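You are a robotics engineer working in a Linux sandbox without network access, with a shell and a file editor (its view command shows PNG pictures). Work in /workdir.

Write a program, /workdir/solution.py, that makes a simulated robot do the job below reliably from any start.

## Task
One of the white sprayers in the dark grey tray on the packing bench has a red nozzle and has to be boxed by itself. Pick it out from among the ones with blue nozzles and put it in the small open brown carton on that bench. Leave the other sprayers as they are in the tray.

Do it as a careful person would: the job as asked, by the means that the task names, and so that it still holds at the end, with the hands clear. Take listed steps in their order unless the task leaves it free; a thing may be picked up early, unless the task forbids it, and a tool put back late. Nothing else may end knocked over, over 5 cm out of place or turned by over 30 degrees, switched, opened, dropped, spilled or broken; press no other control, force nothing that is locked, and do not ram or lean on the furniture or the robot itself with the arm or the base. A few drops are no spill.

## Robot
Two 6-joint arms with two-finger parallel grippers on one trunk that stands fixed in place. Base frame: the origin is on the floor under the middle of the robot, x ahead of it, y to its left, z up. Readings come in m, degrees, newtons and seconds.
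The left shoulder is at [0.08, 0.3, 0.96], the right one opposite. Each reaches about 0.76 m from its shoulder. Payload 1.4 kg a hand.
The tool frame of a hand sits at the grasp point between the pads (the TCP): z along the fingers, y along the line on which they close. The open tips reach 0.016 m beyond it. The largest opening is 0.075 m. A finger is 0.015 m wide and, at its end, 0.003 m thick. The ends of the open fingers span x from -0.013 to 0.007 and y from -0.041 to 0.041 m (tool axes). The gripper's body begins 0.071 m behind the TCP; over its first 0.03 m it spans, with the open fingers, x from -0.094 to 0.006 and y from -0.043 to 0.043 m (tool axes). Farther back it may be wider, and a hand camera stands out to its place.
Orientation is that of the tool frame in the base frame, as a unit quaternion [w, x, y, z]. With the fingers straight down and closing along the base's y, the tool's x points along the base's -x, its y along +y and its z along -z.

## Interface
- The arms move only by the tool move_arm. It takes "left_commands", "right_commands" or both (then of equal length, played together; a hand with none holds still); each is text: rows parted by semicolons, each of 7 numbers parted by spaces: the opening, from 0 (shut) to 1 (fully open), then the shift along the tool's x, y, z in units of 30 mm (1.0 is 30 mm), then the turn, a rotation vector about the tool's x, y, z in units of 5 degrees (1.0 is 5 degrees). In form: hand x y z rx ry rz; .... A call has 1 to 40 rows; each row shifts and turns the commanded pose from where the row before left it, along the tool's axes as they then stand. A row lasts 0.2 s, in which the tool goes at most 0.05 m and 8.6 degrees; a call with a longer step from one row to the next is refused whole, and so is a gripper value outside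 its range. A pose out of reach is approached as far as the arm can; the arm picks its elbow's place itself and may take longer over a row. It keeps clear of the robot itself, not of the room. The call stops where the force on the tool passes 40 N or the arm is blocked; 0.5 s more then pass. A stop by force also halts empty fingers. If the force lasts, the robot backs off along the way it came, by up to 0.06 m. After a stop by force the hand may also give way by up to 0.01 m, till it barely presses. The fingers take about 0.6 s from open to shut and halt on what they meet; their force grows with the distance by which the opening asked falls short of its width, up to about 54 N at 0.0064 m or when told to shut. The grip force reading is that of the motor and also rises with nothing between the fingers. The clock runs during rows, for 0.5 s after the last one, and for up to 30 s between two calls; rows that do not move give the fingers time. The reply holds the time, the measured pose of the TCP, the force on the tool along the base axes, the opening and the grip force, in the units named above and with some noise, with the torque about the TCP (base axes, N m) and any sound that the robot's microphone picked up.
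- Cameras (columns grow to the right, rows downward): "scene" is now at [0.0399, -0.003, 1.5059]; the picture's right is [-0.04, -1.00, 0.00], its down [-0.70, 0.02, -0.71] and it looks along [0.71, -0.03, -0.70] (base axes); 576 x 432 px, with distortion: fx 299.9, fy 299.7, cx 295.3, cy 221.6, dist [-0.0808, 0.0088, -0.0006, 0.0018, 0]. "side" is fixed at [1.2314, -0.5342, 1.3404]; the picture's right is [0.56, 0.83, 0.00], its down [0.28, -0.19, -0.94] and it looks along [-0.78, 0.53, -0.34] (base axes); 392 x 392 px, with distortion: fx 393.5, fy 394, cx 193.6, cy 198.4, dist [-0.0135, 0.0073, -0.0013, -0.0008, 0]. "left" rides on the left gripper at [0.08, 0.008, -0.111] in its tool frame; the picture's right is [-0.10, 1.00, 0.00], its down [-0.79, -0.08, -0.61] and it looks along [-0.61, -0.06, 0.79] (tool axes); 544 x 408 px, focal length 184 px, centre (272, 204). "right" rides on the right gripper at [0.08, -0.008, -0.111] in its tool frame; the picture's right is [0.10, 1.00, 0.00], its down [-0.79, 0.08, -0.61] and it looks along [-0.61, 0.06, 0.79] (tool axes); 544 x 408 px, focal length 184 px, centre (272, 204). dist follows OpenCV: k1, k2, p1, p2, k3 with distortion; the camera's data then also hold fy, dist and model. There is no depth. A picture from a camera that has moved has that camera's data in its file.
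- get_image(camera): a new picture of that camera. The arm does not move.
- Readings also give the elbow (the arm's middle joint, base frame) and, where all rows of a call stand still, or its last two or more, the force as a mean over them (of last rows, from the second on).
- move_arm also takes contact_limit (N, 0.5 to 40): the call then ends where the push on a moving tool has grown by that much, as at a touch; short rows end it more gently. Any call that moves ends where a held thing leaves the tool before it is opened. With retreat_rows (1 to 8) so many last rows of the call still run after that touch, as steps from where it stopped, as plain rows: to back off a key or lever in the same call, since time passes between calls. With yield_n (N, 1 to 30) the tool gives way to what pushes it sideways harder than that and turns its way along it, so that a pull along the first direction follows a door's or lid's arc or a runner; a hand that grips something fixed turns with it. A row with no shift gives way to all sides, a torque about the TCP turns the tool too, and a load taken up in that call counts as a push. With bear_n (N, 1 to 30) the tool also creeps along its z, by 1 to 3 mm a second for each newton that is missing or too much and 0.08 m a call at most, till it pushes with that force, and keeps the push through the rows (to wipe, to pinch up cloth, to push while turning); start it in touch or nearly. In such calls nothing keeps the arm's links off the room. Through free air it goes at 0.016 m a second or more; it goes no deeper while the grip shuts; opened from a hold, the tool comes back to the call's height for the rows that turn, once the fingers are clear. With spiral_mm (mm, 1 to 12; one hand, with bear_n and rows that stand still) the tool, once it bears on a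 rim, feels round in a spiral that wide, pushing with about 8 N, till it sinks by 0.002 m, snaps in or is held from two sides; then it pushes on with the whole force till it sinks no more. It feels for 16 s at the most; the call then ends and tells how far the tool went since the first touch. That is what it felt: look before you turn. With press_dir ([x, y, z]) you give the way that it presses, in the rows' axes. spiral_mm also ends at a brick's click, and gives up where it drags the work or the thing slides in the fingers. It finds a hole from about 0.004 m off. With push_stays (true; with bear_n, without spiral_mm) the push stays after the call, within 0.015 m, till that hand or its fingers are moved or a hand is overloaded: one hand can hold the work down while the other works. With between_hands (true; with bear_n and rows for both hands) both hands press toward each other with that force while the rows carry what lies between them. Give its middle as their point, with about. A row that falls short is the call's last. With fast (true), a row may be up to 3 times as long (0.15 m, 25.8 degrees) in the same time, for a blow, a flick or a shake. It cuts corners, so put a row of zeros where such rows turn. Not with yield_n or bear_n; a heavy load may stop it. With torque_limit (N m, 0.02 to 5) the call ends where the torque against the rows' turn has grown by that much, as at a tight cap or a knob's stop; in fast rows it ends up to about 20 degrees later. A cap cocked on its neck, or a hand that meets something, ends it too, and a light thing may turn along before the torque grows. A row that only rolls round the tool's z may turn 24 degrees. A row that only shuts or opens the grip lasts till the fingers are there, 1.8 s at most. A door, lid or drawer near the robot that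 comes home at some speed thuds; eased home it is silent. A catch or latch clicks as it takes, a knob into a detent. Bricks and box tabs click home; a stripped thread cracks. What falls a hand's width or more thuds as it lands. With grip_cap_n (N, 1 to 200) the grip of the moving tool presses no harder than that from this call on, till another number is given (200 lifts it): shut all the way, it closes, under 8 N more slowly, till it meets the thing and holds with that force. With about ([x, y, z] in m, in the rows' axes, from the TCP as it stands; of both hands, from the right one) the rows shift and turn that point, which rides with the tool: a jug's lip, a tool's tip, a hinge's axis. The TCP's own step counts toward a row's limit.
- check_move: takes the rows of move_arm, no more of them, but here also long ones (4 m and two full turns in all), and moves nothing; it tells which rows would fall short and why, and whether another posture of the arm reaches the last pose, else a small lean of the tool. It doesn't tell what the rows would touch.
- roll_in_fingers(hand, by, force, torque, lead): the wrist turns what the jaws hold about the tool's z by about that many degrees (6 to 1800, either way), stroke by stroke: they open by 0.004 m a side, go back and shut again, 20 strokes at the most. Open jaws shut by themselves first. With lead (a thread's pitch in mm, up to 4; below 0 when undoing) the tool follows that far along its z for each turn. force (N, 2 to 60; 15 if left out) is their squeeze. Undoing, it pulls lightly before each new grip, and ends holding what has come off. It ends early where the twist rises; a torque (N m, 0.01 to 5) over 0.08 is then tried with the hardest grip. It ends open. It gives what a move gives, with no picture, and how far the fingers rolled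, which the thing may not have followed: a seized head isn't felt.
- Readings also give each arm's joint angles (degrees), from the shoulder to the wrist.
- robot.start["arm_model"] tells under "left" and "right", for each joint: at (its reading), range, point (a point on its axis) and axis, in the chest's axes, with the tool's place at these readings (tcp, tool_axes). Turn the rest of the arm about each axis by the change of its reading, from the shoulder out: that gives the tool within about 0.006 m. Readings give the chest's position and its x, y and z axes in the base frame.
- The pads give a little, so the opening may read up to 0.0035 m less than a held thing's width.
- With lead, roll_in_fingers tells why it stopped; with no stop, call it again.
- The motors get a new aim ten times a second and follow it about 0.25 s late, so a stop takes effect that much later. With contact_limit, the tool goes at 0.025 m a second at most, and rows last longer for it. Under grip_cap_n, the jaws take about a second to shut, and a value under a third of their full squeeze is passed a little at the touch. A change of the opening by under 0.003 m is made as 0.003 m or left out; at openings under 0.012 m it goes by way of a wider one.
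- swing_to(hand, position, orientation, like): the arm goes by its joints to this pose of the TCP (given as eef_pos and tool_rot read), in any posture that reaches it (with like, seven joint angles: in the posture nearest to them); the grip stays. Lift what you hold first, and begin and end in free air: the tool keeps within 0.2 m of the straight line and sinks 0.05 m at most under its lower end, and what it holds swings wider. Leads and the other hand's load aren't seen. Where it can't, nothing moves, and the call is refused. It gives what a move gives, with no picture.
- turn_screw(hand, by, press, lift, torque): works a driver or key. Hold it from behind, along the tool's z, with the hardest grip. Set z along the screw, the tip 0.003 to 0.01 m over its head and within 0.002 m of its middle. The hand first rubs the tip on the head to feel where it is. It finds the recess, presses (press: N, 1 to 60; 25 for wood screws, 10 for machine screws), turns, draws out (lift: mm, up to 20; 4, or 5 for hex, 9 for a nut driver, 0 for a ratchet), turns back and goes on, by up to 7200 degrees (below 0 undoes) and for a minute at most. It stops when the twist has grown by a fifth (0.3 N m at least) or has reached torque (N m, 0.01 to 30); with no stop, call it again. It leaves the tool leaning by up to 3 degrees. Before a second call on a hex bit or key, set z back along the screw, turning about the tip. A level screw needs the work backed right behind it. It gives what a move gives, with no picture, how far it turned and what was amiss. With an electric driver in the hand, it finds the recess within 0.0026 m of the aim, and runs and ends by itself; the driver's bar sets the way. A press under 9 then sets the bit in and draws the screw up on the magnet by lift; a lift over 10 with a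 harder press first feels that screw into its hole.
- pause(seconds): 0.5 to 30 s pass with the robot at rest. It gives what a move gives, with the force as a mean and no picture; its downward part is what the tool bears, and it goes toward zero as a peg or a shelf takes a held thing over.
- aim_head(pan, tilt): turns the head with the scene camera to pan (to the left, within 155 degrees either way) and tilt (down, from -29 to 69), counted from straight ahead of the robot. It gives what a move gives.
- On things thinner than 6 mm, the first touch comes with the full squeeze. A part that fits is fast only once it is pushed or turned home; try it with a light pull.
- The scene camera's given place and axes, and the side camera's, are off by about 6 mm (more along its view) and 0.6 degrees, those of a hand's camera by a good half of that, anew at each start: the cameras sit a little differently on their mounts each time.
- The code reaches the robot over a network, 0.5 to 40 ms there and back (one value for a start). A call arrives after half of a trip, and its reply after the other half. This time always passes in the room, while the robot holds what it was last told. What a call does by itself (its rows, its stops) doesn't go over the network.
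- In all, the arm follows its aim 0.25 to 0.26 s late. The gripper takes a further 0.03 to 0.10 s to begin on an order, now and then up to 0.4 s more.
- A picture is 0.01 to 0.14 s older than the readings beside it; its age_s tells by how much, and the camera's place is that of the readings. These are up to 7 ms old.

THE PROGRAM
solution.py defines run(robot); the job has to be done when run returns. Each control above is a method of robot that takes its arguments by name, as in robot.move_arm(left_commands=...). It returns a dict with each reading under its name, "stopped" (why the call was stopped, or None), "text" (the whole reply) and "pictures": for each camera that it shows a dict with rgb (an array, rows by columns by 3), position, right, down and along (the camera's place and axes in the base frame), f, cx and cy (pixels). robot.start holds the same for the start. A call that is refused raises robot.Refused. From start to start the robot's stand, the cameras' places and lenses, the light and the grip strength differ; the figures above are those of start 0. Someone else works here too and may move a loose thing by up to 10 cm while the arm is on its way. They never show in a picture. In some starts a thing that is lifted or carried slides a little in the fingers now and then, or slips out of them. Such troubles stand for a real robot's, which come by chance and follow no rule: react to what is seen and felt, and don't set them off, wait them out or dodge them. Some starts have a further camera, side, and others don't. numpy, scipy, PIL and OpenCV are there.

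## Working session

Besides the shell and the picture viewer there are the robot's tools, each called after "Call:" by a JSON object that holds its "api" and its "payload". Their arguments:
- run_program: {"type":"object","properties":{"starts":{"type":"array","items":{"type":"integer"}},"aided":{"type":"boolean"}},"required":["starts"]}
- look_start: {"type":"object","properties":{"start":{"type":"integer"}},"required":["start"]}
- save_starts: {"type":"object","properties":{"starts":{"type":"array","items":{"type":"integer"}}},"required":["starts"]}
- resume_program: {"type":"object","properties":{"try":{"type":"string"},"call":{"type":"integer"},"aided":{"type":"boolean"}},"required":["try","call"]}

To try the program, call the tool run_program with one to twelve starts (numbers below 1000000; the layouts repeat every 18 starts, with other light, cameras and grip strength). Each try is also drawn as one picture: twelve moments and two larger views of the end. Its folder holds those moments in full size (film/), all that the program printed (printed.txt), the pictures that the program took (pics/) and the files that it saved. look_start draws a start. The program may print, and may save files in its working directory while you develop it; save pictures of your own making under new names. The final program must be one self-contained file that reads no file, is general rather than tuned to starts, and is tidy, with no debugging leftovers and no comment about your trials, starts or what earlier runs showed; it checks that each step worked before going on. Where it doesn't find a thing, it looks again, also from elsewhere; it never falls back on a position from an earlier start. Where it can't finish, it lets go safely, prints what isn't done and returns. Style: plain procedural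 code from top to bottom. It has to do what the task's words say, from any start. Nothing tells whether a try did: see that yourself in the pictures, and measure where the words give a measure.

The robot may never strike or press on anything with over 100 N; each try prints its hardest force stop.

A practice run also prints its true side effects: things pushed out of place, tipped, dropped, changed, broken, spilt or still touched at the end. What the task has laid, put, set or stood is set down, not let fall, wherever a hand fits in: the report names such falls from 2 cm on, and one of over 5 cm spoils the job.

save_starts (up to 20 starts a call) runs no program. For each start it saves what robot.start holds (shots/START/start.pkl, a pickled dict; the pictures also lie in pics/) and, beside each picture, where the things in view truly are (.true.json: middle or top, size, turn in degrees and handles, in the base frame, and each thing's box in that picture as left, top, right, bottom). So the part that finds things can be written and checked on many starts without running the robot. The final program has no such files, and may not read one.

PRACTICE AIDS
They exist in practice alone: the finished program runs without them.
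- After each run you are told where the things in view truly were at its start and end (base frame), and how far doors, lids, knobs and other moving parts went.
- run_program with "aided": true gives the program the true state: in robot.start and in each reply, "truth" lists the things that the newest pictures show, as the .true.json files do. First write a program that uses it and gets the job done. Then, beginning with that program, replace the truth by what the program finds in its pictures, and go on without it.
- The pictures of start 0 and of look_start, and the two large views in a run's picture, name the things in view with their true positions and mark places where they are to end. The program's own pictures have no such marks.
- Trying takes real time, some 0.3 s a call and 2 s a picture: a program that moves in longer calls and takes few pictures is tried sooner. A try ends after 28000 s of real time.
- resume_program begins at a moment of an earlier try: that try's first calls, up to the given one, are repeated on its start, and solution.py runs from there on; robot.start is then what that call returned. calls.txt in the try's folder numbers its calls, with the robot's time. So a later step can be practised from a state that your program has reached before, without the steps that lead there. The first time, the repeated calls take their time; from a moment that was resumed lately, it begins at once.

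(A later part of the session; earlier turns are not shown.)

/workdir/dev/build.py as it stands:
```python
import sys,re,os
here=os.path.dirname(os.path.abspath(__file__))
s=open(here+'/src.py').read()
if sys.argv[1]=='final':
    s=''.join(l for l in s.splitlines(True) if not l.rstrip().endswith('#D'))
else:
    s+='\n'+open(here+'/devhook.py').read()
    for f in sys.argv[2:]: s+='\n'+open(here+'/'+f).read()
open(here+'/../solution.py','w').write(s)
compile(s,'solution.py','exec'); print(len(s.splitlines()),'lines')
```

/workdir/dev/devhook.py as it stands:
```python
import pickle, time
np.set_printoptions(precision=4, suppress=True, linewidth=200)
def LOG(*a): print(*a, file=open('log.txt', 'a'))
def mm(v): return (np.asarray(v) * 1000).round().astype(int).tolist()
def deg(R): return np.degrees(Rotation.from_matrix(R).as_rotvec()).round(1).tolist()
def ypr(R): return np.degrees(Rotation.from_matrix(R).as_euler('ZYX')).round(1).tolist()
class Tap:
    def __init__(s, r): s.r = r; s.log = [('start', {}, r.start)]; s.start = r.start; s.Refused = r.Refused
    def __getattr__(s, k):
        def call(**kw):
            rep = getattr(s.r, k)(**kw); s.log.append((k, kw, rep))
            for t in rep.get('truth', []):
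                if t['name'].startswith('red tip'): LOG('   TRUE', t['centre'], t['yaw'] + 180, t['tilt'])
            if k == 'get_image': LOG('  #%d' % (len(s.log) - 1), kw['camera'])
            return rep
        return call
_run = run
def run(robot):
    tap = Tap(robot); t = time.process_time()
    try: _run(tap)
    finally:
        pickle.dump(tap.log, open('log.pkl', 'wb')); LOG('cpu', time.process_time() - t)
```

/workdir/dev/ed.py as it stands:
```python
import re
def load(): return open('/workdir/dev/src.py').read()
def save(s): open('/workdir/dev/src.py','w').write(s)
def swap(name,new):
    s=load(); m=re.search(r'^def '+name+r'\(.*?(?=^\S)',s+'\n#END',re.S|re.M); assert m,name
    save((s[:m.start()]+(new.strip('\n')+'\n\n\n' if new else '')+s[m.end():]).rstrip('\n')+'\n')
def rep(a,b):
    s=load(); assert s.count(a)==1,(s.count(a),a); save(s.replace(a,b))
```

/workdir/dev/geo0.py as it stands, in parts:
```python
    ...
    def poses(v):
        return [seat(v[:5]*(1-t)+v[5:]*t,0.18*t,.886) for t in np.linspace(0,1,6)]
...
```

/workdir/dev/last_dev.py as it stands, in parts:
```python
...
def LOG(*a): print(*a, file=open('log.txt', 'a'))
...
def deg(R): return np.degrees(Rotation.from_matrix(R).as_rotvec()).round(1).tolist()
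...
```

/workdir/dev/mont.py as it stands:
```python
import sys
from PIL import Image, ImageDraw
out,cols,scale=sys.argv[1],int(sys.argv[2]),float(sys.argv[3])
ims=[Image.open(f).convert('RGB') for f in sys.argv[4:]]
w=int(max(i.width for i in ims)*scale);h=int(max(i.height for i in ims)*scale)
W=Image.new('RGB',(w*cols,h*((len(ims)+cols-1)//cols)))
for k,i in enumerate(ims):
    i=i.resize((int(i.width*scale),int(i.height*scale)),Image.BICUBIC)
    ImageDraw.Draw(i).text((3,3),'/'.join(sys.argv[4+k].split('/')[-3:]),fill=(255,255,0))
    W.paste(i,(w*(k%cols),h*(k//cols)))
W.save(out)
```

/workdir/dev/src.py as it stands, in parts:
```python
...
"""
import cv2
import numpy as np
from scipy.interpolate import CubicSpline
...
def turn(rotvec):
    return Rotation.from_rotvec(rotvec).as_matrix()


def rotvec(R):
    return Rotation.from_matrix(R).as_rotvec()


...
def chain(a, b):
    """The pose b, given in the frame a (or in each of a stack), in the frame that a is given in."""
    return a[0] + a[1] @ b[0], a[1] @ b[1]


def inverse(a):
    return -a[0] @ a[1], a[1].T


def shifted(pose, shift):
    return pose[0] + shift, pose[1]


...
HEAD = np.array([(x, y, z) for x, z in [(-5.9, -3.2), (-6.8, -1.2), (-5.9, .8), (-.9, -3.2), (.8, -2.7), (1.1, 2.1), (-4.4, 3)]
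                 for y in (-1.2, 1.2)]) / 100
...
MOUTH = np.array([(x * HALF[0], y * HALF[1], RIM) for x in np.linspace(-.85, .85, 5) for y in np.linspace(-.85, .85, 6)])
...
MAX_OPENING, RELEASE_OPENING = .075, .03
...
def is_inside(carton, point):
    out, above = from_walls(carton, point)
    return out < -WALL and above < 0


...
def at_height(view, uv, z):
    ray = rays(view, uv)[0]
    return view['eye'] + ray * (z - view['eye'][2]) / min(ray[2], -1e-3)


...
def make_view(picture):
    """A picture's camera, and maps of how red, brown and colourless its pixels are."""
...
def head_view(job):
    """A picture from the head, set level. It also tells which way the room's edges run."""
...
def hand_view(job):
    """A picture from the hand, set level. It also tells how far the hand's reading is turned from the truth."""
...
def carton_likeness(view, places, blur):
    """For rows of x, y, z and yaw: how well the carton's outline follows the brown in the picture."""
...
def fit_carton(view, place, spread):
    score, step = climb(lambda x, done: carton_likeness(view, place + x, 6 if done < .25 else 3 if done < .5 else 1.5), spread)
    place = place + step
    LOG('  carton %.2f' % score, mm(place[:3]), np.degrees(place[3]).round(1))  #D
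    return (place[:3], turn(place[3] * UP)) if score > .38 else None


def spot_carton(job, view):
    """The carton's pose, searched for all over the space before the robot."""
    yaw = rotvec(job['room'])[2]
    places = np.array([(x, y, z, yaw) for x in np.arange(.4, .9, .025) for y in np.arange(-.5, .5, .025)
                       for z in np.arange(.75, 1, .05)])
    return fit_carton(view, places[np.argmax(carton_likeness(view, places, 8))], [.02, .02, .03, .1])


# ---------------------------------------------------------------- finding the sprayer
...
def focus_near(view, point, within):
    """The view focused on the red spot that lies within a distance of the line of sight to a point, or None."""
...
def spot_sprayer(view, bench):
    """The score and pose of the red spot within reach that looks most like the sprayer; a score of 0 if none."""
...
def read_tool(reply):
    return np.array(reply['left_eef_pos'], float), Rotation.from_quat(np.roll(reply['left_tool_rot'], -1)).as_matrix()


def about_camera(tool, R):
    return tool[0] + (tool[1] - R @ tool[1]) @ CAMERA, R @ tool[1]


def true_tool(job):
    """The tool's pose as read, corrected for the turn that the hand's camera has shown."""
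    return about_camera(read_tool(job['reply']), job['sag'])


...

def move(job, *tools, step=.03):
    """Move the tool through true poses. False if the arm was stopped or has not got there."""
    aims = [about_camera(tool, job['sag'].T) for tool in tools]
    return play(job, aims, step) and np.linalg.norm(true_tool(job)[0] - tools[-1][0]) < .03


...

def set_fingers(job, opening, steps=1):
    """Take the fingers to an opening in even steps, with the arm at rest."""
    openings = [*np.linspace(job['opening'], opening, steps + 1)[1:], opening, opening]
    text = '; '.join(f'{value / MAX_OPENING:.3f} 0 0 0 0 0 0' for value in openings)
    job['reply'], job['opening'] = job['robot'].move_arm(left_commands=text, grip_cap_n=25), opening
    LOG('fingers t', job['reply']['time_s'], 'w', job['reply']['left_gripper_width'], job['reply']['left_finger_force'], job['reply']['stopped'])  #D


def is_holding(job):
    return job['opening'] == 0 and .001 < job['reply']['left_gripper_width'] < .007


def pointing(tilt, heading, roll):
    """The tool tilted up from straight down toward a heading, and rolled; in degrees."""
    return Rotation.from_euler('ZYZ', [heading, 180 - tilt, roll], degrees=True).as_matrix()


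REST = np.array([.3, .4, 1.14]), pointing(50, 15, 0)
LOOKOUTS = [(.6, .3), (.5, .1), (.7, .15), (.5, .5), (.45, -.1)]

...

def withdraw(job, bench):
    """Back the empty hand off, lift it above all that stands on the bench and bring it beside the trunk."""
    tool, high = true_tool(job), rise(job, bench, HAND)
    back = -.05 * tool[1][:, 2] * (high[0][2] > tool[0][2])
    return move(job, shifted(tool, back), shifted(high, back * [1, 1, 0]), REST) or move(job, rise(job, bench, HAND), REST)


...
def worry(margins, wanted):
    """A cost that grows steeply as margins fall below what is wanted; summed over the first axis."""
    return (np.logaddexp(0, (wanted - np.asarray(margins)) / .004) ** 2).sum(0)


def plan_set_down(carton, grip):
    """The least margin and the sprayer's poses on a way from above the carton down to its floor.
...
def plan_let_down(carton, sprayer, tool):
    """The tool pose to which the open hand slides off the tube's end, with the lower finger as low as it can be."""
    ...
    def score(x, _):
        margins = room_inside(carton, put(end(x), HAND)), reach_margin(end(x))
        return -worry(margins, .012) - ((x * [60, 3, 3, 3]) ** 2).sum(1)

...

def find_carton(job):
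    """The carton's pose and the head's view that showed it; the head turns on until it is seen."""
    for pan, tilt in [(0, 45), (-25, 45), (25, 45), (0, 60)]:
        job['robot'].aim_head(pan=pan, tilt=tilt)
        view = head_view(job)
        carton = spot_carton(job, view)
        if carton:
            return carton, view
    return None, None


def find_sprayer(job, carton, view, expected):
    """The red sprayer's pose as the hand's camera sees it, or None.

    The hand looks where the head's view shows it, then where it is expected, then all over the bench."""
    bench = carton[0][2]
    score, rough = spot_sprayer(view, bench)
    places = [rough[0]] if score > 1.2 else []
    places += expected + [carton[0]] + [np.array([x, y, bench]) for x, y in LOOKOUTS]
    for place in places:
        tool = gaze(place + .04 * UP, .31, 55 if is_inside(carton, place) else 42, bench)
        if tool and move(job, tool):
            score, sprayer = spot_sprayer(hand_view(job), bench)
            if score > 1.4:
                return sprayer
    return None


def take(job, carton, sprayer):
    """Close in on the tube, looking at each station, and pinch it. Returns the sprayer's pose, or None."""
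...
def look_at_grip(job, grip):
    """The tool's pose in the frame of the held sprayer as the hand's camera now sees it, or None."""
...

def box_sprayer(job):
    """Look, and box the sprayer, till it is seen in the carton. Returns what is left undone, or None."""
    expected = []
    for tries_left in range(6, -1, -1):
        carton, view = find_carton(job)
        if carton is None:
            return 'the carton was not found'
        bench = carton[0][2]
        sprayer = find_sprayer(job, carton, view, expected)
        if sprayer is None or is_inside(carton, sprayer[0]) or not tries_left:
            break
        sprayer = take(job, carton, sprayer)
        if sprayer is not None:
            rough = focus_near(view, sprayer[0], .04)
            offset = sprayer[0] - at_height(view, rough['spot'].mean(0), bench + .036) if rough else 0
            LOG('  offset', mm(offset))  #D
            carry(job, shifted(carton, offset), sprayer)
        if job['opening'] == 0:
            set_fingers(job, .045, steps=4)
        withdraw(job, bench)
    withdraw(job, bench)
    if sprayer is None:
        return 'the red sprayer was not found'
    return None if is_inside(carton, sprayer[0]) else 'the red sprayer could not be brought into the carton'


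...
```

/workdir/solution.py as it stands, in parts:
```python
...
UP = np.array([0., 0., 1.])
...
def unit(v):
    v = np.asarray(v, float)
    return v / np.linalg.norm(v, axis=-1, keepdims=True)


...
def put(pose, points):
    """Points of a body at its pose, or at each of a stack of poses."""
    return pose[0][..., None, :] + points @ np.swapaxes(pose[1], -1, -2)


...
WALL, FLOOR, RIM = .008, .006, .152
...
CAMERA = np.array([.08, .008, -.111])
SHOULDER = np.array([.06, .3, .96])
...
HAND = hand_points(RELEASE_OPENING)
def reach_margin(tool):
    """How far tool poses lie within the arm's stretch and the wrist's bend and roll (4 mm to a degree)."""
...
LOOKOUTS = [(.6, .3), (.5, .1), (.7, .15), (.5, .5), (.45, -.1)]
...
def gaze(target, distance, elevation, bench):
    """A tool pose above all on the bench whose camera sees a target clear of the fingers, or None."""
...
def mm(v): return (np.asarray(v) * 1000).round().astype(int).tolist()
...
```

```bash
cd /workdir; for s in 18 19 20 21 22 23 24 25; do ls runs/008_start$s/pics/*left.png | tail -1; done > /tmp/l; python3 dev/mont.py /tmp/m.png 4 0.9 $(cat /tmp/l); for s in 18 19 20 21 22 23 24 25; do tail -8 runs/008_start$s/log.txt | grep -E "search|carton"; done
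```

```text
  carton 0.59 [666, -116, 876] -1.4
  search [('1.56', [646, -113, 914], [84.8, -0.3, -0.1]), ('1.34', [670, -115, 890], [109.6, -0.0, 89.9]), ('1.30', [646, -113, 912], [155.6, 0.2, -0.7])]
  carton 0.58 [610, -97, 886] -1.1
  search [('2.31', [569, -177, 921], [81.0, -0.6, 0.2]), ('1.54', [568, -180, 918], [117.9, -0.6, -2.0]), ('1.49', [584, -194, 903], [75.2, 1.2, 89.1])]
  carton 0.59 [652, -157, 892] -2.1
  search [('1.78', [604, -145, 925], [77.5, 0.3, -1.5]), ('1.63', [604, -140, 925], [101.2, -0.4, -1.4]), ('1.53', [606, -144, 923], [-175.4, 0.7, 1.1])]
  carton 0.60 [663, -116, 883] -1.7
  search [('1.85', [616, -113, 920], [82.5, 0.1, 0.2]), ('1.42', [619, -113, 916], [-168.6, -0.6, -0.3]), ('1.38', [619, -113, 913], [165.2, 1.0, 0.8])]
  carton 0.60 [623, -108, 873] -1.1
  search [('2.25', [573, -169, 910], [68.4, 0.4, 0.6]), ('1.90', [590, -180, 894], [71.4, 0.2, 88.9]), ('1.85', [591, -182, 893], [71.5, -0.1, 89.0])]
  carton 0.60 [669, -164, 876] -0.9
  search [('1.83', [615, -150, 912], [75.6, 0.2, -1.2]), ('1.45', [618, -151, 907], [-165.5, 0.6, 1.3]), ('1.34', [618, -152, 900], [167.1, 1.3, 0.9])]
  carton 0.59 [682, -108, 868] -1.2
  search [('1.66', [643, -99, 905], [82.7, 0.1, 0.4]), ('1.42', [660, -101, 882], [86.0, -0.4, 90.1]), ('1.34', [659, -99, 883], [103.7, 0.1, 90.1])]
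  carton 0.57 [610, -115, 881] -1.2
  search [('1.90', [607, -179, 914], [91.1, 0.1, -0.2]), ('1.84', [638, -186, 897], [85.5, 0.9, 89.5]), ('1.20', [633, -187, 895], [85.5, -0.2, -89.9])]
  search [('1.55', [610, -176, 919], [85.0, 0.5, 0.2]), ('1.54', [610, -174, 919], [110.8, 0.0, -0.3]), ('1.36', [629, -180, 896], [89.3, -0.4, 90.4])]
```

View /tmp/m.png

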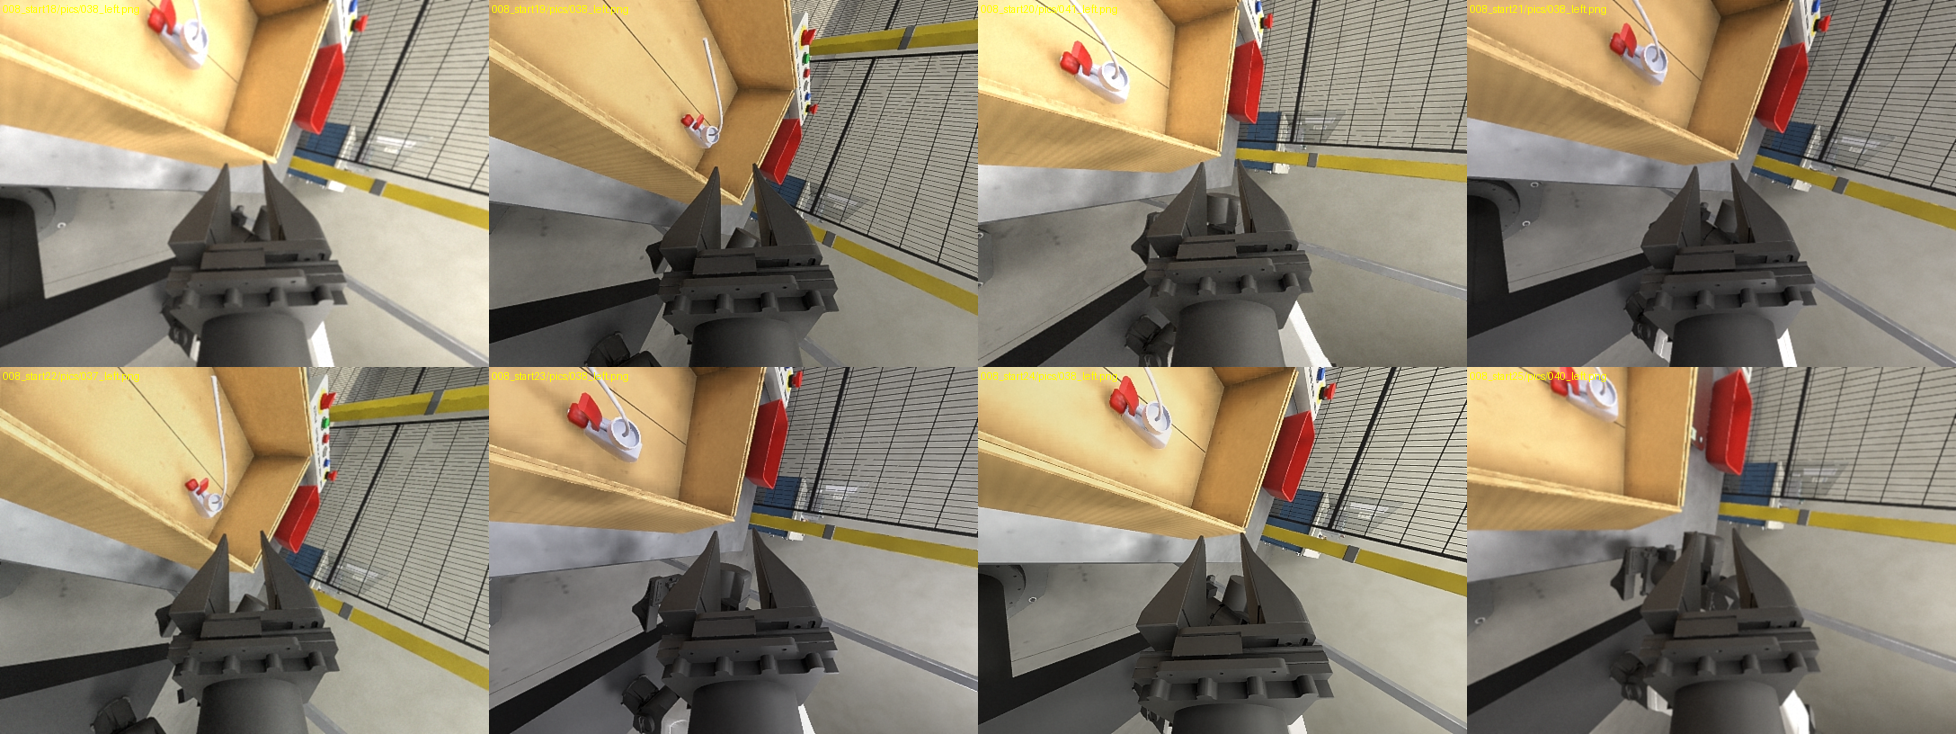

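```bash
cd /workdir; cat > /tmp/c.py <<'E'
import sys,time
sys.path.insert(0,'/workdir')
from solution import *
import solution as S
def gaze2(target, elevation, bench):
    way = unit((target - SHOULDER) * [1, 1, 0])
    heading = np.degrees(np.arctan2(way[1], way[0]))
    sight = np.cos(np.radians(elevation)) * way - np.sin(np.radians(elevation)) * UP
    G=[(d,tilt,swing,roll) for d in (.31,.35,.39,.43) for tilt in range(20, 91, 10) for swing in (0, -20, 20) for roll in (0, 30, 60, 90)]
    d,tilt,swing,roll=np.array(G).T
    R=Rotation.from_euler('ZYZ', np.c_[heading+swing,180-tilt,roll],degrees=True).as_matrix()
    p=target-d[:,None]*sight-R@CAMERA
    ok=(reach_margin((p,R))>.01)&(put((p,R),HAND)[...,2].min(1)>bench+RIM+.04)
    x,y,z=(sight@R).T
    cost=(np.arctan2(x,z)+.13)**2*4+y**2+.05*(1+R[:,2,0])+d
    k=np.argmin(np.where(ok,cost,9))
    return G[k],ok[k],mm(p[k]),np.degrees(np.arctan2([x[k],y[k]],z[k])).round()
for t,e in [((.57,.23,.96),42),((.52,.23,.96),42),((.57,.18,.96),42),((.66,-.11,.92),55),((.61,-.11,.92),55),((.66,-.16,.92),55),((.61,-.15,.96),55),((.57,-.18,.96),55),((.64,-.1,.96),55),((.61,-.15,.96),62),((.57,-.18,.96),62),((.64,-.1,.96),62)]+[((x,y,.92),42) for x,y in LOOKOUTS]:
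    t=np.array(t); g=gaze(t,.31,e,.88)
    old=None
    if g:
        s=unit(t-g[0]-g[1]@CAMERA)@g[1]; old=np.degrees(np.arctan2(s[:2],s[2])).round()
    print(t,e,'old',old,'new',gaze2(t,e,.88))
E
python3 /tmp/c.py
```

```text
[0.57 0.23 0.96] 42 old [-8.  0.] new ((0.31, 40, 0, 0), np.True_, [472, 235, 1134], array([-8., -0.]))
[0.52 0.23 0.96] 42 old [-8.  0.] new ((0.31, 40, 0, 0), np.True_, [422, 237, 1134], array([-8.,  0.]))
[0.57 0.18 0.96] 42 old [-8. -0.] new ((0.31, 40, 0, 0), np.True_, [473, 195, 1134], array([-8.,  0.]))
[ 0.66 -0.11  0.92] 55 old [ 12. -17.] new ((0.31, 70, 0, 90), np.True_, [552, -133, 1128], array([  0., -35.]))
[ 0.61 -0.11  0.92] 55 old [  0. -15.] new ((0.31, 50, 0, 90), np.True_, [484, -116, 1096], array([  0., -15.]))
[ 0.66 -0.16  0.92] 55 old [ 13. -27.] new ((0.31, 80, 0, 90), np.True_, [556, -181, 1147], array([  0., -45.]))
[ 0.61 -0.15  0.96] 55 old [ 12. -17.] new ((0.31, 70, 0, 90), np.True_, [500, -164, 1168], array([  0., -35.]))
[ 0.57 -0.18  0.96] 55 old [ 12. -17.] new ((0.31, 70, 0, 90), np.True_, [460, -186, 1168], array([  0., -35.]))
[ 0.64 -0.1   0.96] 55 old [ 12. -17.] new ((0.31, 70, 0, 90), np.True_, [532, -123, 1168], array([  0., -35.]))
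[ 0.61 -0.15  0.96] 62 old [ 13. -43.] new ((0.31, 90, 0, 90), np.True_, [533, -190, 1226], array([  0., -62.]))
[ 0.57 -0.18  0.96] 62 old [ 13. -43.] new ((0.31, 90, 0, 90), np.True_, [490, -215, 1226], array([  0., -62.]))
[ 0.64 -0.1   0.96] 62 old [ 13. -43.] new ((0.31, 90, 0, 90), np.True_, [566, -146, 1226], array([  0., -62.]))
[0.6  0.3  0.92] 42 old [-8.  0.] new ((0.31, 40, 0, 0), np.True_, [502, 292, 1094], array([-8.,  0.]))
[0.5  0.1  0.92] 42 old [-8.  0.] new ((0.31, 40, 0, 0), np.True_, [408, 133, 1094], array([-8., -0.]))
[0.7  0.15 0.92] 42 old [ 2. -1.] new ((0.35, 50, 20, 60), np.True_, [561, 149, 1108], array([-11., -11.]))
[0.5  0.5  0.92] 42 old [-8.  0.] new ((0.31, 40, 0, 0), np.True_, [414, 452, 1094], array([-8.,  0.]))
[ 0.45 -0.1   0.92] 42 old [-8.  0.] new ((0.31, 40, 0, 0), np.True_, [376, -36, 1094], array([-8.,  0.]))
```

```bash
cd /workdir; cat > solution.py <<'E'
import numpy as np
from scipy.spatial.transform import Rotation
def run(robot):
    r = robot.start
    print(r['time_s'], r['left_eef_pos'], r['left_tool_rot'], r['left_joint angles'])
    for i in range(2):
        try:
            r = robot.swing_to(hand='left', position=list(r['left_eef_pos']), orientation=list(r['left_tool_rot']), like=list(r['left_joint angles']))
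            print(r['time_s'], r['left_eef_pos'], r['left_tool_rot'], r['left_joint angles'], r['stopped'], r['left_gripper_width'], [l for l in r['text'].splitlines() if 'swing' in l or 'reach' in l])
        except robot.Refused as e:
            print('refused', e)
        R = Rotation.from_quat(np.roll(r['left_tool_rot'], -1)).as_matrix()
        s = np.array([-.01, .01, .01]) @ R / .03
        r = robot.move_arm(left_commands='; '.join(['0.6 %.4f %.4f %.4f 0 0 0' % tuple(s)] * 5))
        print(r['time_s'], r['left_eef_pos'], r['left_tool_rot'], r['stopped'])
E
```

```text
(no output)
```

Call:
{"api": "resume_program", "payload": {"try": "008_start20", "call": 26}}

```text
start 20: the program ran to its end; ended at 45 s after 4 calls; force stops 0; side effects: none; picture: runs/011_start20/film.png
truly, at the start (base frame, m): red tipped sprayer middle [0.571, 0.208, 0.954], turned -88.0 degrees; small carton near flap middle [0.504, -0.16, 0.974], turned to 158.0 degrees (shut -90.0, open 158.0); sprayer trigger middle [0.574, 0.292, 0.921], turned to -0.0 degrees (shut 0.0, open 20.0); trigger sprayer middle [0.575, 0.321, 0.954], turned -92.0 degrees; trigger sprayer middle [0.575, 0.434, 0.954], turned -92.0 degrees; sprayer trigger middle [0.574, 0.405, 0.921], turned to -0.0 degrees (shut 0.0, open 20.0); sprayer trigger middle [0.572, 0.179, 0.921], turned to -0.0 degrees (shut 0.0, open 20.0); grey lane tray middle [0.64, 0.28, 0.894], turned -90.0 degrees; sprayer trigger middle [0.64, 0.292, 0.921], turned to -0.0 degrees (shut 0.0, open 20.0); trigger sprayer middle [0.639, 0.321, 0.954], turned -89.0 degrees; trigger sprayer middle [0.639, 0.434, 0.954], turned -89.0 degrees; sprayer trigger middle [0.64, 0.405, 0.921], turned to -0.0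 degrees (shut 0.0, open 20.0); sprayer trigger middle [0.64, 0.179, 0.921], turned to -0.0 degrees (shut 0.0, open 20.0); small carton right flap middle [0.66, -0.351, 0.969], turned to 158.0 degrees (shut -90.0, open 158.0); trigger sprayer middle [0.639, 0.208, 0.954], turned -89.0 degrees; small open carton middle [0.66, -0.16, 0.955], turned -90.0 degrees
truly, at the end (base frame, m): red tipped sprayer middle [0.606, -0.123, 0.956], turned -95.0 degrees; small carton left flap middle [0.66, 0.031, 0.969], turned to 158.0 degrees (shut -90.0, open 158.0); small carton near flap middle [0.504, -0.16, 0.974], turned to 158.0 degrees (shut -90.0, open 158.0); small open carton middle [0.66, -0.16, 0.955], turned -90.0 degrees; trigger sprayer middle [0.639, 0.208, 0.954], turned -89.0 degrees; sprayer trigger middle [0.64, 0.179, 0.921], turned to -0.0 degrees (shut 0.0, open 20.0); trigger sprayer middle [0.708, 0.208, 0.954], turned -91.0 degrees; sprayer trigger middle [0.707, 0.179, 0.921], turned to -0.0 degrees (shut 0.0, open 20.0); trigger sprayer middle [0.575, 0.321, 0.954], turned -92.0 degrees; small carton right flap middle [0.66, -0.351, 0.969], turned to 158.0 degrees (shut -90.0, open 158.0); small carton far flap middle [0.816, -0.16, 0.974], turned to 158.0 degrees (shut -90.0, open 158.0); trigger sprayer middle [0.639, 0.321, 0.954], turned -89.0 degrees; sprayer trigger middle [0.574, 0.292, 0.921], turned to -0.0 degrees (shut 0.0, open 20.0); sprayer trigger middle [0.64, 0.292, 0.921], turned to -0.0 degrees (shut 0.0, open 20.0); trigger sprayer middle [0.708, 0.321, 0.954], turned -91.0 degrees; grey lane tray middle [0.64, 0.28, 0.894], turned -90.0 degrees
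truly, parts that move: small carton near flap turns from -90 (shut) to 158 (open) degrees: 158 at the start, 158 to 158 on the way, 158 at the end; sprayer trigger turns from 0 (shut) to 20 (open) degrees: -0 at the start, -0 to -0 on the way, -0 at the end; sprayer trigger turns from 0 (shut) to 20 (open) degrees: -0 at the start, -0 to -0 on the way, -0 at the end; sprayer trigger turns from 0 (shut) to 20 (open) degrees: -0 at the start, -0 to -0 on the way, -0 at the end; sprayer trigger turns from 0 (shut) to 20 (open) degrees: -0 at the start, -0 to -0 on the way, -0 at the end; sprayer trigger turns from 0 (shut) to 20 (open) degrees: -0 at the start, -0 to -0 on the way, -0 at the end; sprayer trigger turns from 0 (shut) to 20 (open) degrees: -0 at the start, -0 to -0 on the way, -0 at the end; small carton right flap turns from -90 (shut) to 158 (open) degrees: 158 at the start, 158 to 158 on the way, 158 at the end
40.9 [0.6106, -0.0991, 1.0593] [0.379, -0.279, 0.774, -0.423] [33.7, 44.7, 0.0, 56.3, 9.9, 95.0, 69.9]
41.6 [0.6108, -0.0987, 1.0594] [0.379, -0.279, 0.774, -0.423] [33.6, 44.7, 0.0, 56.3, 9.9, 95.0, 69.9] None 0.0075 []
43.1 [0.5624, -0.0535, 1.1047] [0.376, -0.283, 0.775, -0.421] None
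43.9 [0.5625, -0.0538, 1.1036] [0.376, -0.282, 0.776, -0.421] [32.3, 27.4, 0.0, 73.7, 10.3, 93.9, 69.8] None 0.0447 []
45.4 [0.5154, -0.0081, 1.1541] [0.377, -0.285, 0.774, -0.422] None
```

```bash
cd /workdir; cp dev/src.py dev/src_v008.py
cat > dev/p1.py <<'E'
from ed import *
swap('play','''
def anchor(job):
    """Make the pose at which the arm stands its commanded pose, which also eases any push."""
    reply, job['aim'] = job['reply'], read_tool(job['reply'])
    LOG('anchor')  #D
    with suppress(job['robot'].Refused):
        job['reply'] = job['robot'].swing_to(hand='left', position=reply['left_eef_pos'],
                                             orientation=reply['left_tool_rot'], like=reply['left_joint angles'])


def send(job, rows, **limits):
    """Play rows on the left arm. False if they were refused, were stopped or fell short."""
    for i in range(0, len(rows), 40):
        text = '; '.join(' '.join(f'{value:.4f}' for value in row) for row in rows[i:i + 40])
        try:
            job['reply'] = job['robot'].move_arm(left_commands=text, **limits)
            LOG('move t', job['reply']['time_s'], mm(job['aim'][0]), 'off', mm(read_tool(job['reply'])[0] - job['aim'][0]), deg(read_tool(job['reply'])[1] @ job['aim'][1].T), 'F', job['reply']['left_wrist_force'], 'w', job['reply']['left_gripper_width'], job['reply']['left_finger_force'], 'STOP %s %s' % (job['reply']['stopped'], [l for l in job['reply']['text'].splitlines() if 'out of reach' in l]) if job['reply']['stopped'] or 'out of reach' in job['reply']['text'] else '', 'reach', mm(reach_margin(job['aim'])))  #D
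            done = not job['reply']['stopped'] and 'out of reach' not in job['reply']['text']
        except job['robot'].Refused:
            LOG('REFUSED')  #D
            done = False
        if not done:
            anchor(job)
            return False
    return True


def play(job, aims, step):
    """Move in straight lines through commanded poses. False if the arm was stopped or has not got there."""
    rows = []
    for aim in aims:
        position, R = job['aim']
        spin = rotvec(R.T @ aim[1])
        count = int(max(np.linalg.norm(aim[0] - position) / step, np.degrees(np.linalg.norm(spin)) / 200 / step)) + 1
        for i in range(count):
            shift = (aim[0] - position) @ R @ turn(spin * i / count) / count
            rows.append([job['opening'] / MAX_OPENING, *shift / .03, *np.degrees(spin) / count / 5])
        job['aim'] = aim
    if not send(job, rows):
        return False
    arrived = np.linalg.norm(read_tool(job['reply'])[0] - job['aim'][0]) < .028
    if not arrived:
        anchor(job)
    return arrived
''')
swap('move','''
def move(job, *tools, step=.03):
    """Move the tool through true poses. False if the arm was stopped or has not got there."""
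    return play(job, [about_camera(tool, job['sag'].T) for tool in tools], step)
''')
swap('set_fingers','''
def touch_down(job):
    """Lower the tool in short steps till it no longer follows, then ease the push. False if it meets nothing."""
    heights = [true_tool(job)[0][2]]
    for _ in range(10):
        free = play(job, [shifted(job['aim'], -.005 * UP)], .01)
        heights.append(true_tool(job)[0][2])
        if not free or len(heights) > 2 and heights[-3] - heights[-1] < .004:
            move(job, true_tool(job))
            return True
    return False


def set_fingers(job, opening, steps=1):
    """Take the fingers to an opening in even steps, with the arm at rest."""
    job['opening'] = opening
    for _ in range(3):
        openings = [*np.linspace(job['reply']['left_gripper_width'], opening, steps + 1)[1:], opening, opening]
        if send(job, [[np.clip(value / MAX_OPENING, 0, 1), 0, 0, 0, 0, 0, 0] for value in openings], grip_cap_n=25):
            break
''')
swap('rise','''
def rise(job, points):
    """The tool's pose straight above where it is, with these points of it clear of all on the bench."""
    tool = true_tool(job)
    return shifted(tool, max(job['bench'] + HEADROOM - put(tool, points)[:, 2].min(), 0) * UP)
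''')
swap('withdraw','''
def withdraw(job):
    """Back the empty hand off, lift it above all that stands on the bench and bring it beside the trunk."""
    tool, high = true_tool(job), rise(job, HAND)
    back = -.05 * tool[1][:, 2] * (high[0][2] > tool[0][2])
    return move(job, shifted(tool, back), shifted(high, back * [1, 1, 0]), REST) or move(job, rise(job, HAND), REST)
''')
swap('gaze','''
def gaze(target, elevation, bench):
    """A tool pose above all on the bench whose camera sees a target clear of the fingers, or None."""
    way = unit((target - SHOULDER) * [1, 1, 0])
    sight = np.cos(np.radians(elevation)) * way - np.sin(np.radians(elevation)) * UP
    distance, tilt, swing, roll = np.reshape(np.meshgrid([.31, .35, .39], range(20, 91, 10), [-20, 0, 20], [0, 30, 60, 90]), (4, -1))
    R = pointing(tilt, np.degrees(np.arctan2(way[1], way[0])) + swing, roll)
    tools = target - distance[:, None] * sight - R @ CAMERA, R
    fit = (reach_margin(tools) > .01) & (put(tools, HAND)[..., 2].min(1) > bench + HEADROOM)
    x, y, z = (sight @ R).T
    best = np.argmin(np.where(fit, 4 * (np.arctan2(x, z) + .13) ** 2 + y ** 2 + .05 * R[:, 2, 0] + distance, np.inf))
    return (tools[0][best], R[best]) if fit[best] else None
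''')
rep("Rotation.from_euler('ZYZ', [heading, 180 - tilt, roll], degrees=True)","Rotation.from_euler('ZYZ', np.stack([heading, 180 - tilt, roll], -1), degrees=True)")
rep("LOOKOUTS = [","HEADROOM = RIM + .04\nLOOKOUTS = [")
rep("import cv2\n","from contextlib import suppress\n\nimport cv2\n")
rep("return -worry(margins, .012)","return -worry(margins, .022)")
swap('spot_carton','''
def spot_carton(job, view):
    """The carton's pose, searched for all over the space before the robot; on the bench, once its height is known."""
    known = job['bench'] is not None
    places = np.array([(x, y, z, rotvec(job['room'])[2]) for x in np.arange(.4, .9, .025) for y in np.arange(-.5, .5, .025)
                       for z in ([job['bench']] if known else np.arange(.75, 1, .05))])
    return fit_carton(view, places[np.argmax(carton_likeness(view, places, 8))], [.02, .02, 0 if known else .03, .1])
''')
swap('find_carton','''
def find_carton(job):
    """The carton's pose and the head's view that showed it; the head turns on until it is seen."""
    for pan, tilt in [(0, 45), (-25, 45), (25, 45), (0, 60)]:
        job['robot'].aim_head(pan=pan, tilt=tilt)
        view = head_view(job)
        carton = spot_carton(job, view)
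        if carton:
            job['bench'] = carton[0][2]
            return carton, view
    return None, None
''')
swap('find_sprayer','''
def find_sprayer(job, carton, view):
    """The red sprayer's pose as the hand's camera sees it, or None.

    The hand looks where the head's view shows it, then where it was let go, then all over the bench."""
    bench = job['bench']
    score, rough = spot_sprayer(view, bench)
    places = ([rough[0]] if score > 1.2 else []) + job['let go at'][-1:] + [carton[0]]
    for place in places + [np.array([x, y, bench]) for x, y in LOOKOUTS]:
        tool = gaze(place + .04 * UP, 55 if is_inside(carton, place) else 42, bench)
        if tool and move(job, tool):
            score, sprayer = spot_sprayer(hand_view(job), bench)
            if score > 1.4:
                return sprayer
    return None
''')
swap('let_go','''
def set_down(job, carton, way, grip):
    """Lower the sprayer along a way till it bears on the floor, open slowly and slide the fingers off its tube."""
    tools = [chain(pose, grip) for pose in way]
    if not (move(job, *tools[:-2], step=.02) and is_holding(job)
            and move(job, tools[-2], shifted(tools[-1], .025 * UP), shifted(tools[-1], .015 * UP), step=.012)
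            and touch_down(job)):
        return False
    early = true_tool(job)[0][2] - tools[-1][0][2]
    LOG('  touched early by', mm(early))  #D
    job['let go at'].append(way[-1][0])
    set_fingers(job, RELEASE_OPENING, steps=4)
    move(job, plan_let_down(shifted(carton, early * UP), shifted(way[-1], early * UP), tools[-1]), step=.008)
    return True
''')
swap('carry','''
def carry(job, carton, sprayer, offset):
    """Lift the pinched sprayer and stand it in the carton; if that can't be done, set it back where it was.

    offset leads from where the head sees a thing to where the hand finds it."""
    grip = chain(inverse(sprayer), true_tool(job))
    if move(job, shifted(true_tool(job), .06 * UP), step=.015):
        grip = look_at_grip(job, grip) or grip
    for _ in range(4):
        if not is_holding(job):
            return
        way = plan_set_down(shifted(carton, offset), grip)[1]
        if not move(job, rise(job, put(inverse(grip), HEAD)), chain(way[0], grip)):
            continue
        grip = look_at_grip(job, grip) or grip
        seen = spot_carton(job, head_view(job))
        if seen and np.linalg.norm(put(seen, MOUTH) - put(carton, MOUTH), axis=1).max() > .02:
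            LOG('  CARTON MOVED')  #D
            carton = seen
            continue
        margin, way = plan_set_down(shifted(carton, offset), grip)
        if margin > .005 and is_holding(job) and set_down(job, shifted(carton, offset), way, grip):
            return
    if is_holding(job):
        tool = chain(sprayer, grip)
        move(job, rise(job, put(inverse(grip), HEAD)), shifted(tool, HEADROOM * UP))
        move(job, shifted(tool, .015 * UP), step=.015)
        touch_down(job)
''')
swap('box_sprayer','''
def box_sprayer(job):
    """Look, and box the sprayer, till it is seen in the carton. Returns what is left undone, or None."""
    for tries_left in range(6, -1, -1):
        carton, view = find_carton(job)
        if carton is None:
            return 'the carton was not found'
        sprayer = find_sprayer(job, carton, view)
        if sprayer is None or is_inside(carton, sprayer[0]) or not tries_left:
            break
        sprayer = take(job, carton, sprayer)
        if sprayer is not None:
            rough = focus_near(view, sprayer[0], .03)
            offset = sprayer[0] - at_height(view, rough['spot'].mean(0), job['bench'] + .036) if rough else 0
            LOG('  offset', mm(offset))  #D
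            carry(job, carton, sprayer, offset)
        if job['opening'] == 0:
            set_fingers(job, .045, steps=4)
        withdraw(job)
    withdraw(job)
    if sprayer is None:
        return 'the red sprayer was not found'
    return None if is_inside(carton, sprayer[0]) else 'the red sprayer could not be brought into the carton'
''')
swap('run','''
def run(robot):
    job = {'robot': robot, 'reply': robot.start, 'aim': read_tool(robot.start), 'opening': MAX_OPENING,
           'sag': np.eye(3), 'room': np.eye(3), 'bench': None, 'let go at': []}
    move(job, shifted(job['aim'], [-.01, 0, .08]), REST)
    undone = box_sprayer(job)
    print(f'Not done: {undone}.' if undone else 'The red sprayer is in the carton.')
''')
E
cd dev; python3 p1.py; cd ..; python3 dev/build.py dev; cat dev/sm.py; python3 - <<'E'
import sys; sys.path.insert(0,'/workdir')
import solution as S, numpy as np
print(S.REST); print(S.gaze(np.array([.61,-.15,.96]),55,.88)); print(S.gaze(np.array([.57,.23,.96]),42,.88))
S.LOG=print
import pickle
L=pickle.load(open('/workdir/runs/008_start20/log.pkl','rb'))
job=dict(room=np.eye(3),bench=None)
v=S.make_view(L[3][2]['pictures']['scene']); c=S.spot_carton(job,v); job['bench']=c[0][2]; S.spot_carton(job,v); S.spot_carton(job,S.make_view(L[31][2]['pictures']['scene']))
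E
```

```text
826 lines
import sys,glob,re
for d in sorted(glob.glob('/workdir/runs/%s_start*'%sys.argv[1]),key=lambda d:int(d.split('start')[-1])):
    L=open(d+'/log.txt').read().splitlines()
    st=[l.split() for l in L if l.startswith('  station')]
    g=lambda k:[l.strip() for l in L if k in l]
    print(d.split('/')[-1],'st',' '.join(s[1]+':'+s[2] for s in st),'| miss',g('miss')[-1].split('miss')[1] if st else '', '| w',[l.split()[4] for l in g('fingers') if float(l.split()[4])<.02],'| hand',[(l.split()[2],l.split('pinch')[1]) for l in g('in hand')],'| off',[l[7:] for l in g('offset')],'| final',g('search')[-1][9:16] if g('search') else '',g('cpu'),[l[l.index('STOP'):][:60] for l in g('STOP')],open(d+'/printed.txt').read().strip()[-60:])
(array([0.3 , 0.4 , 1.14]), array([[-0.6209, -0.2588,  0.7399],
       [-0.1664,  0.9659,  0.1983],
       [-0.766 ,  0.    , -0.6428]]))
(array([ 0.5003, -0.1636,  1.1685]), array([[ 0.6332,  0.2647,  0.7273],
       [ 0.774 , -0.2166, -0.595 ],
       [-0.    ,  0.9397, -0.342 ]]))
(array([0.4721, 0.2354, 1.1338]), array([[-0.7589,  0.136 ,  0.6368],
       [ 0.1042,  0.9907, -0.0874],
       [-0.6428, -0.    , -0.766 ]]))
  carton 0.60 [654, -159, 892] -0.9
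  carton 0.60 [654, -159, 892] -0.9
  carton 0.59 [651, -152, 892] -2.1
```

```bash
cd /workdir; cat > dev/sm.py <<'E'
import sys,glob,re
for d in sorted(glob.glob('/workdir/runs/%s_start*'%sys.argv[1]),key=lambda d:int(d.split('start')[-1])):
    L=open(d+'/log.txt').read().splitlines()
    st=[l.split() for l in L if l.startswith('  station')]
    g=lambda k:[l.strip() for l in L if k in l]
    print(d.split('/')[-1],'st',' '.join(s[1]+':'+s[2] for s in st),'| miss',g('miss')[-1].split('miss')[1] if st else '','| hand',[(l.split()[2],l.split('pinch')[1]) for l in g('in hand')],'| off',[l[7:] for l in g('offset')])
    print('    carton',[l[7:] for l in g('  carton ')],'early',[l.split()[-1] for l in g('early')],[l[9:] for l in g('let down')],'| final',g('search')[-1][9:16] if g('search') else '',[l[l.index('STOP'):][:90] for l in g('STOP')],g('MOVED'),g('anchor'),g('REFUSED'),open(d+'/printed.txt').read().strip()[-40:])
E
```

```text
(no output)
```

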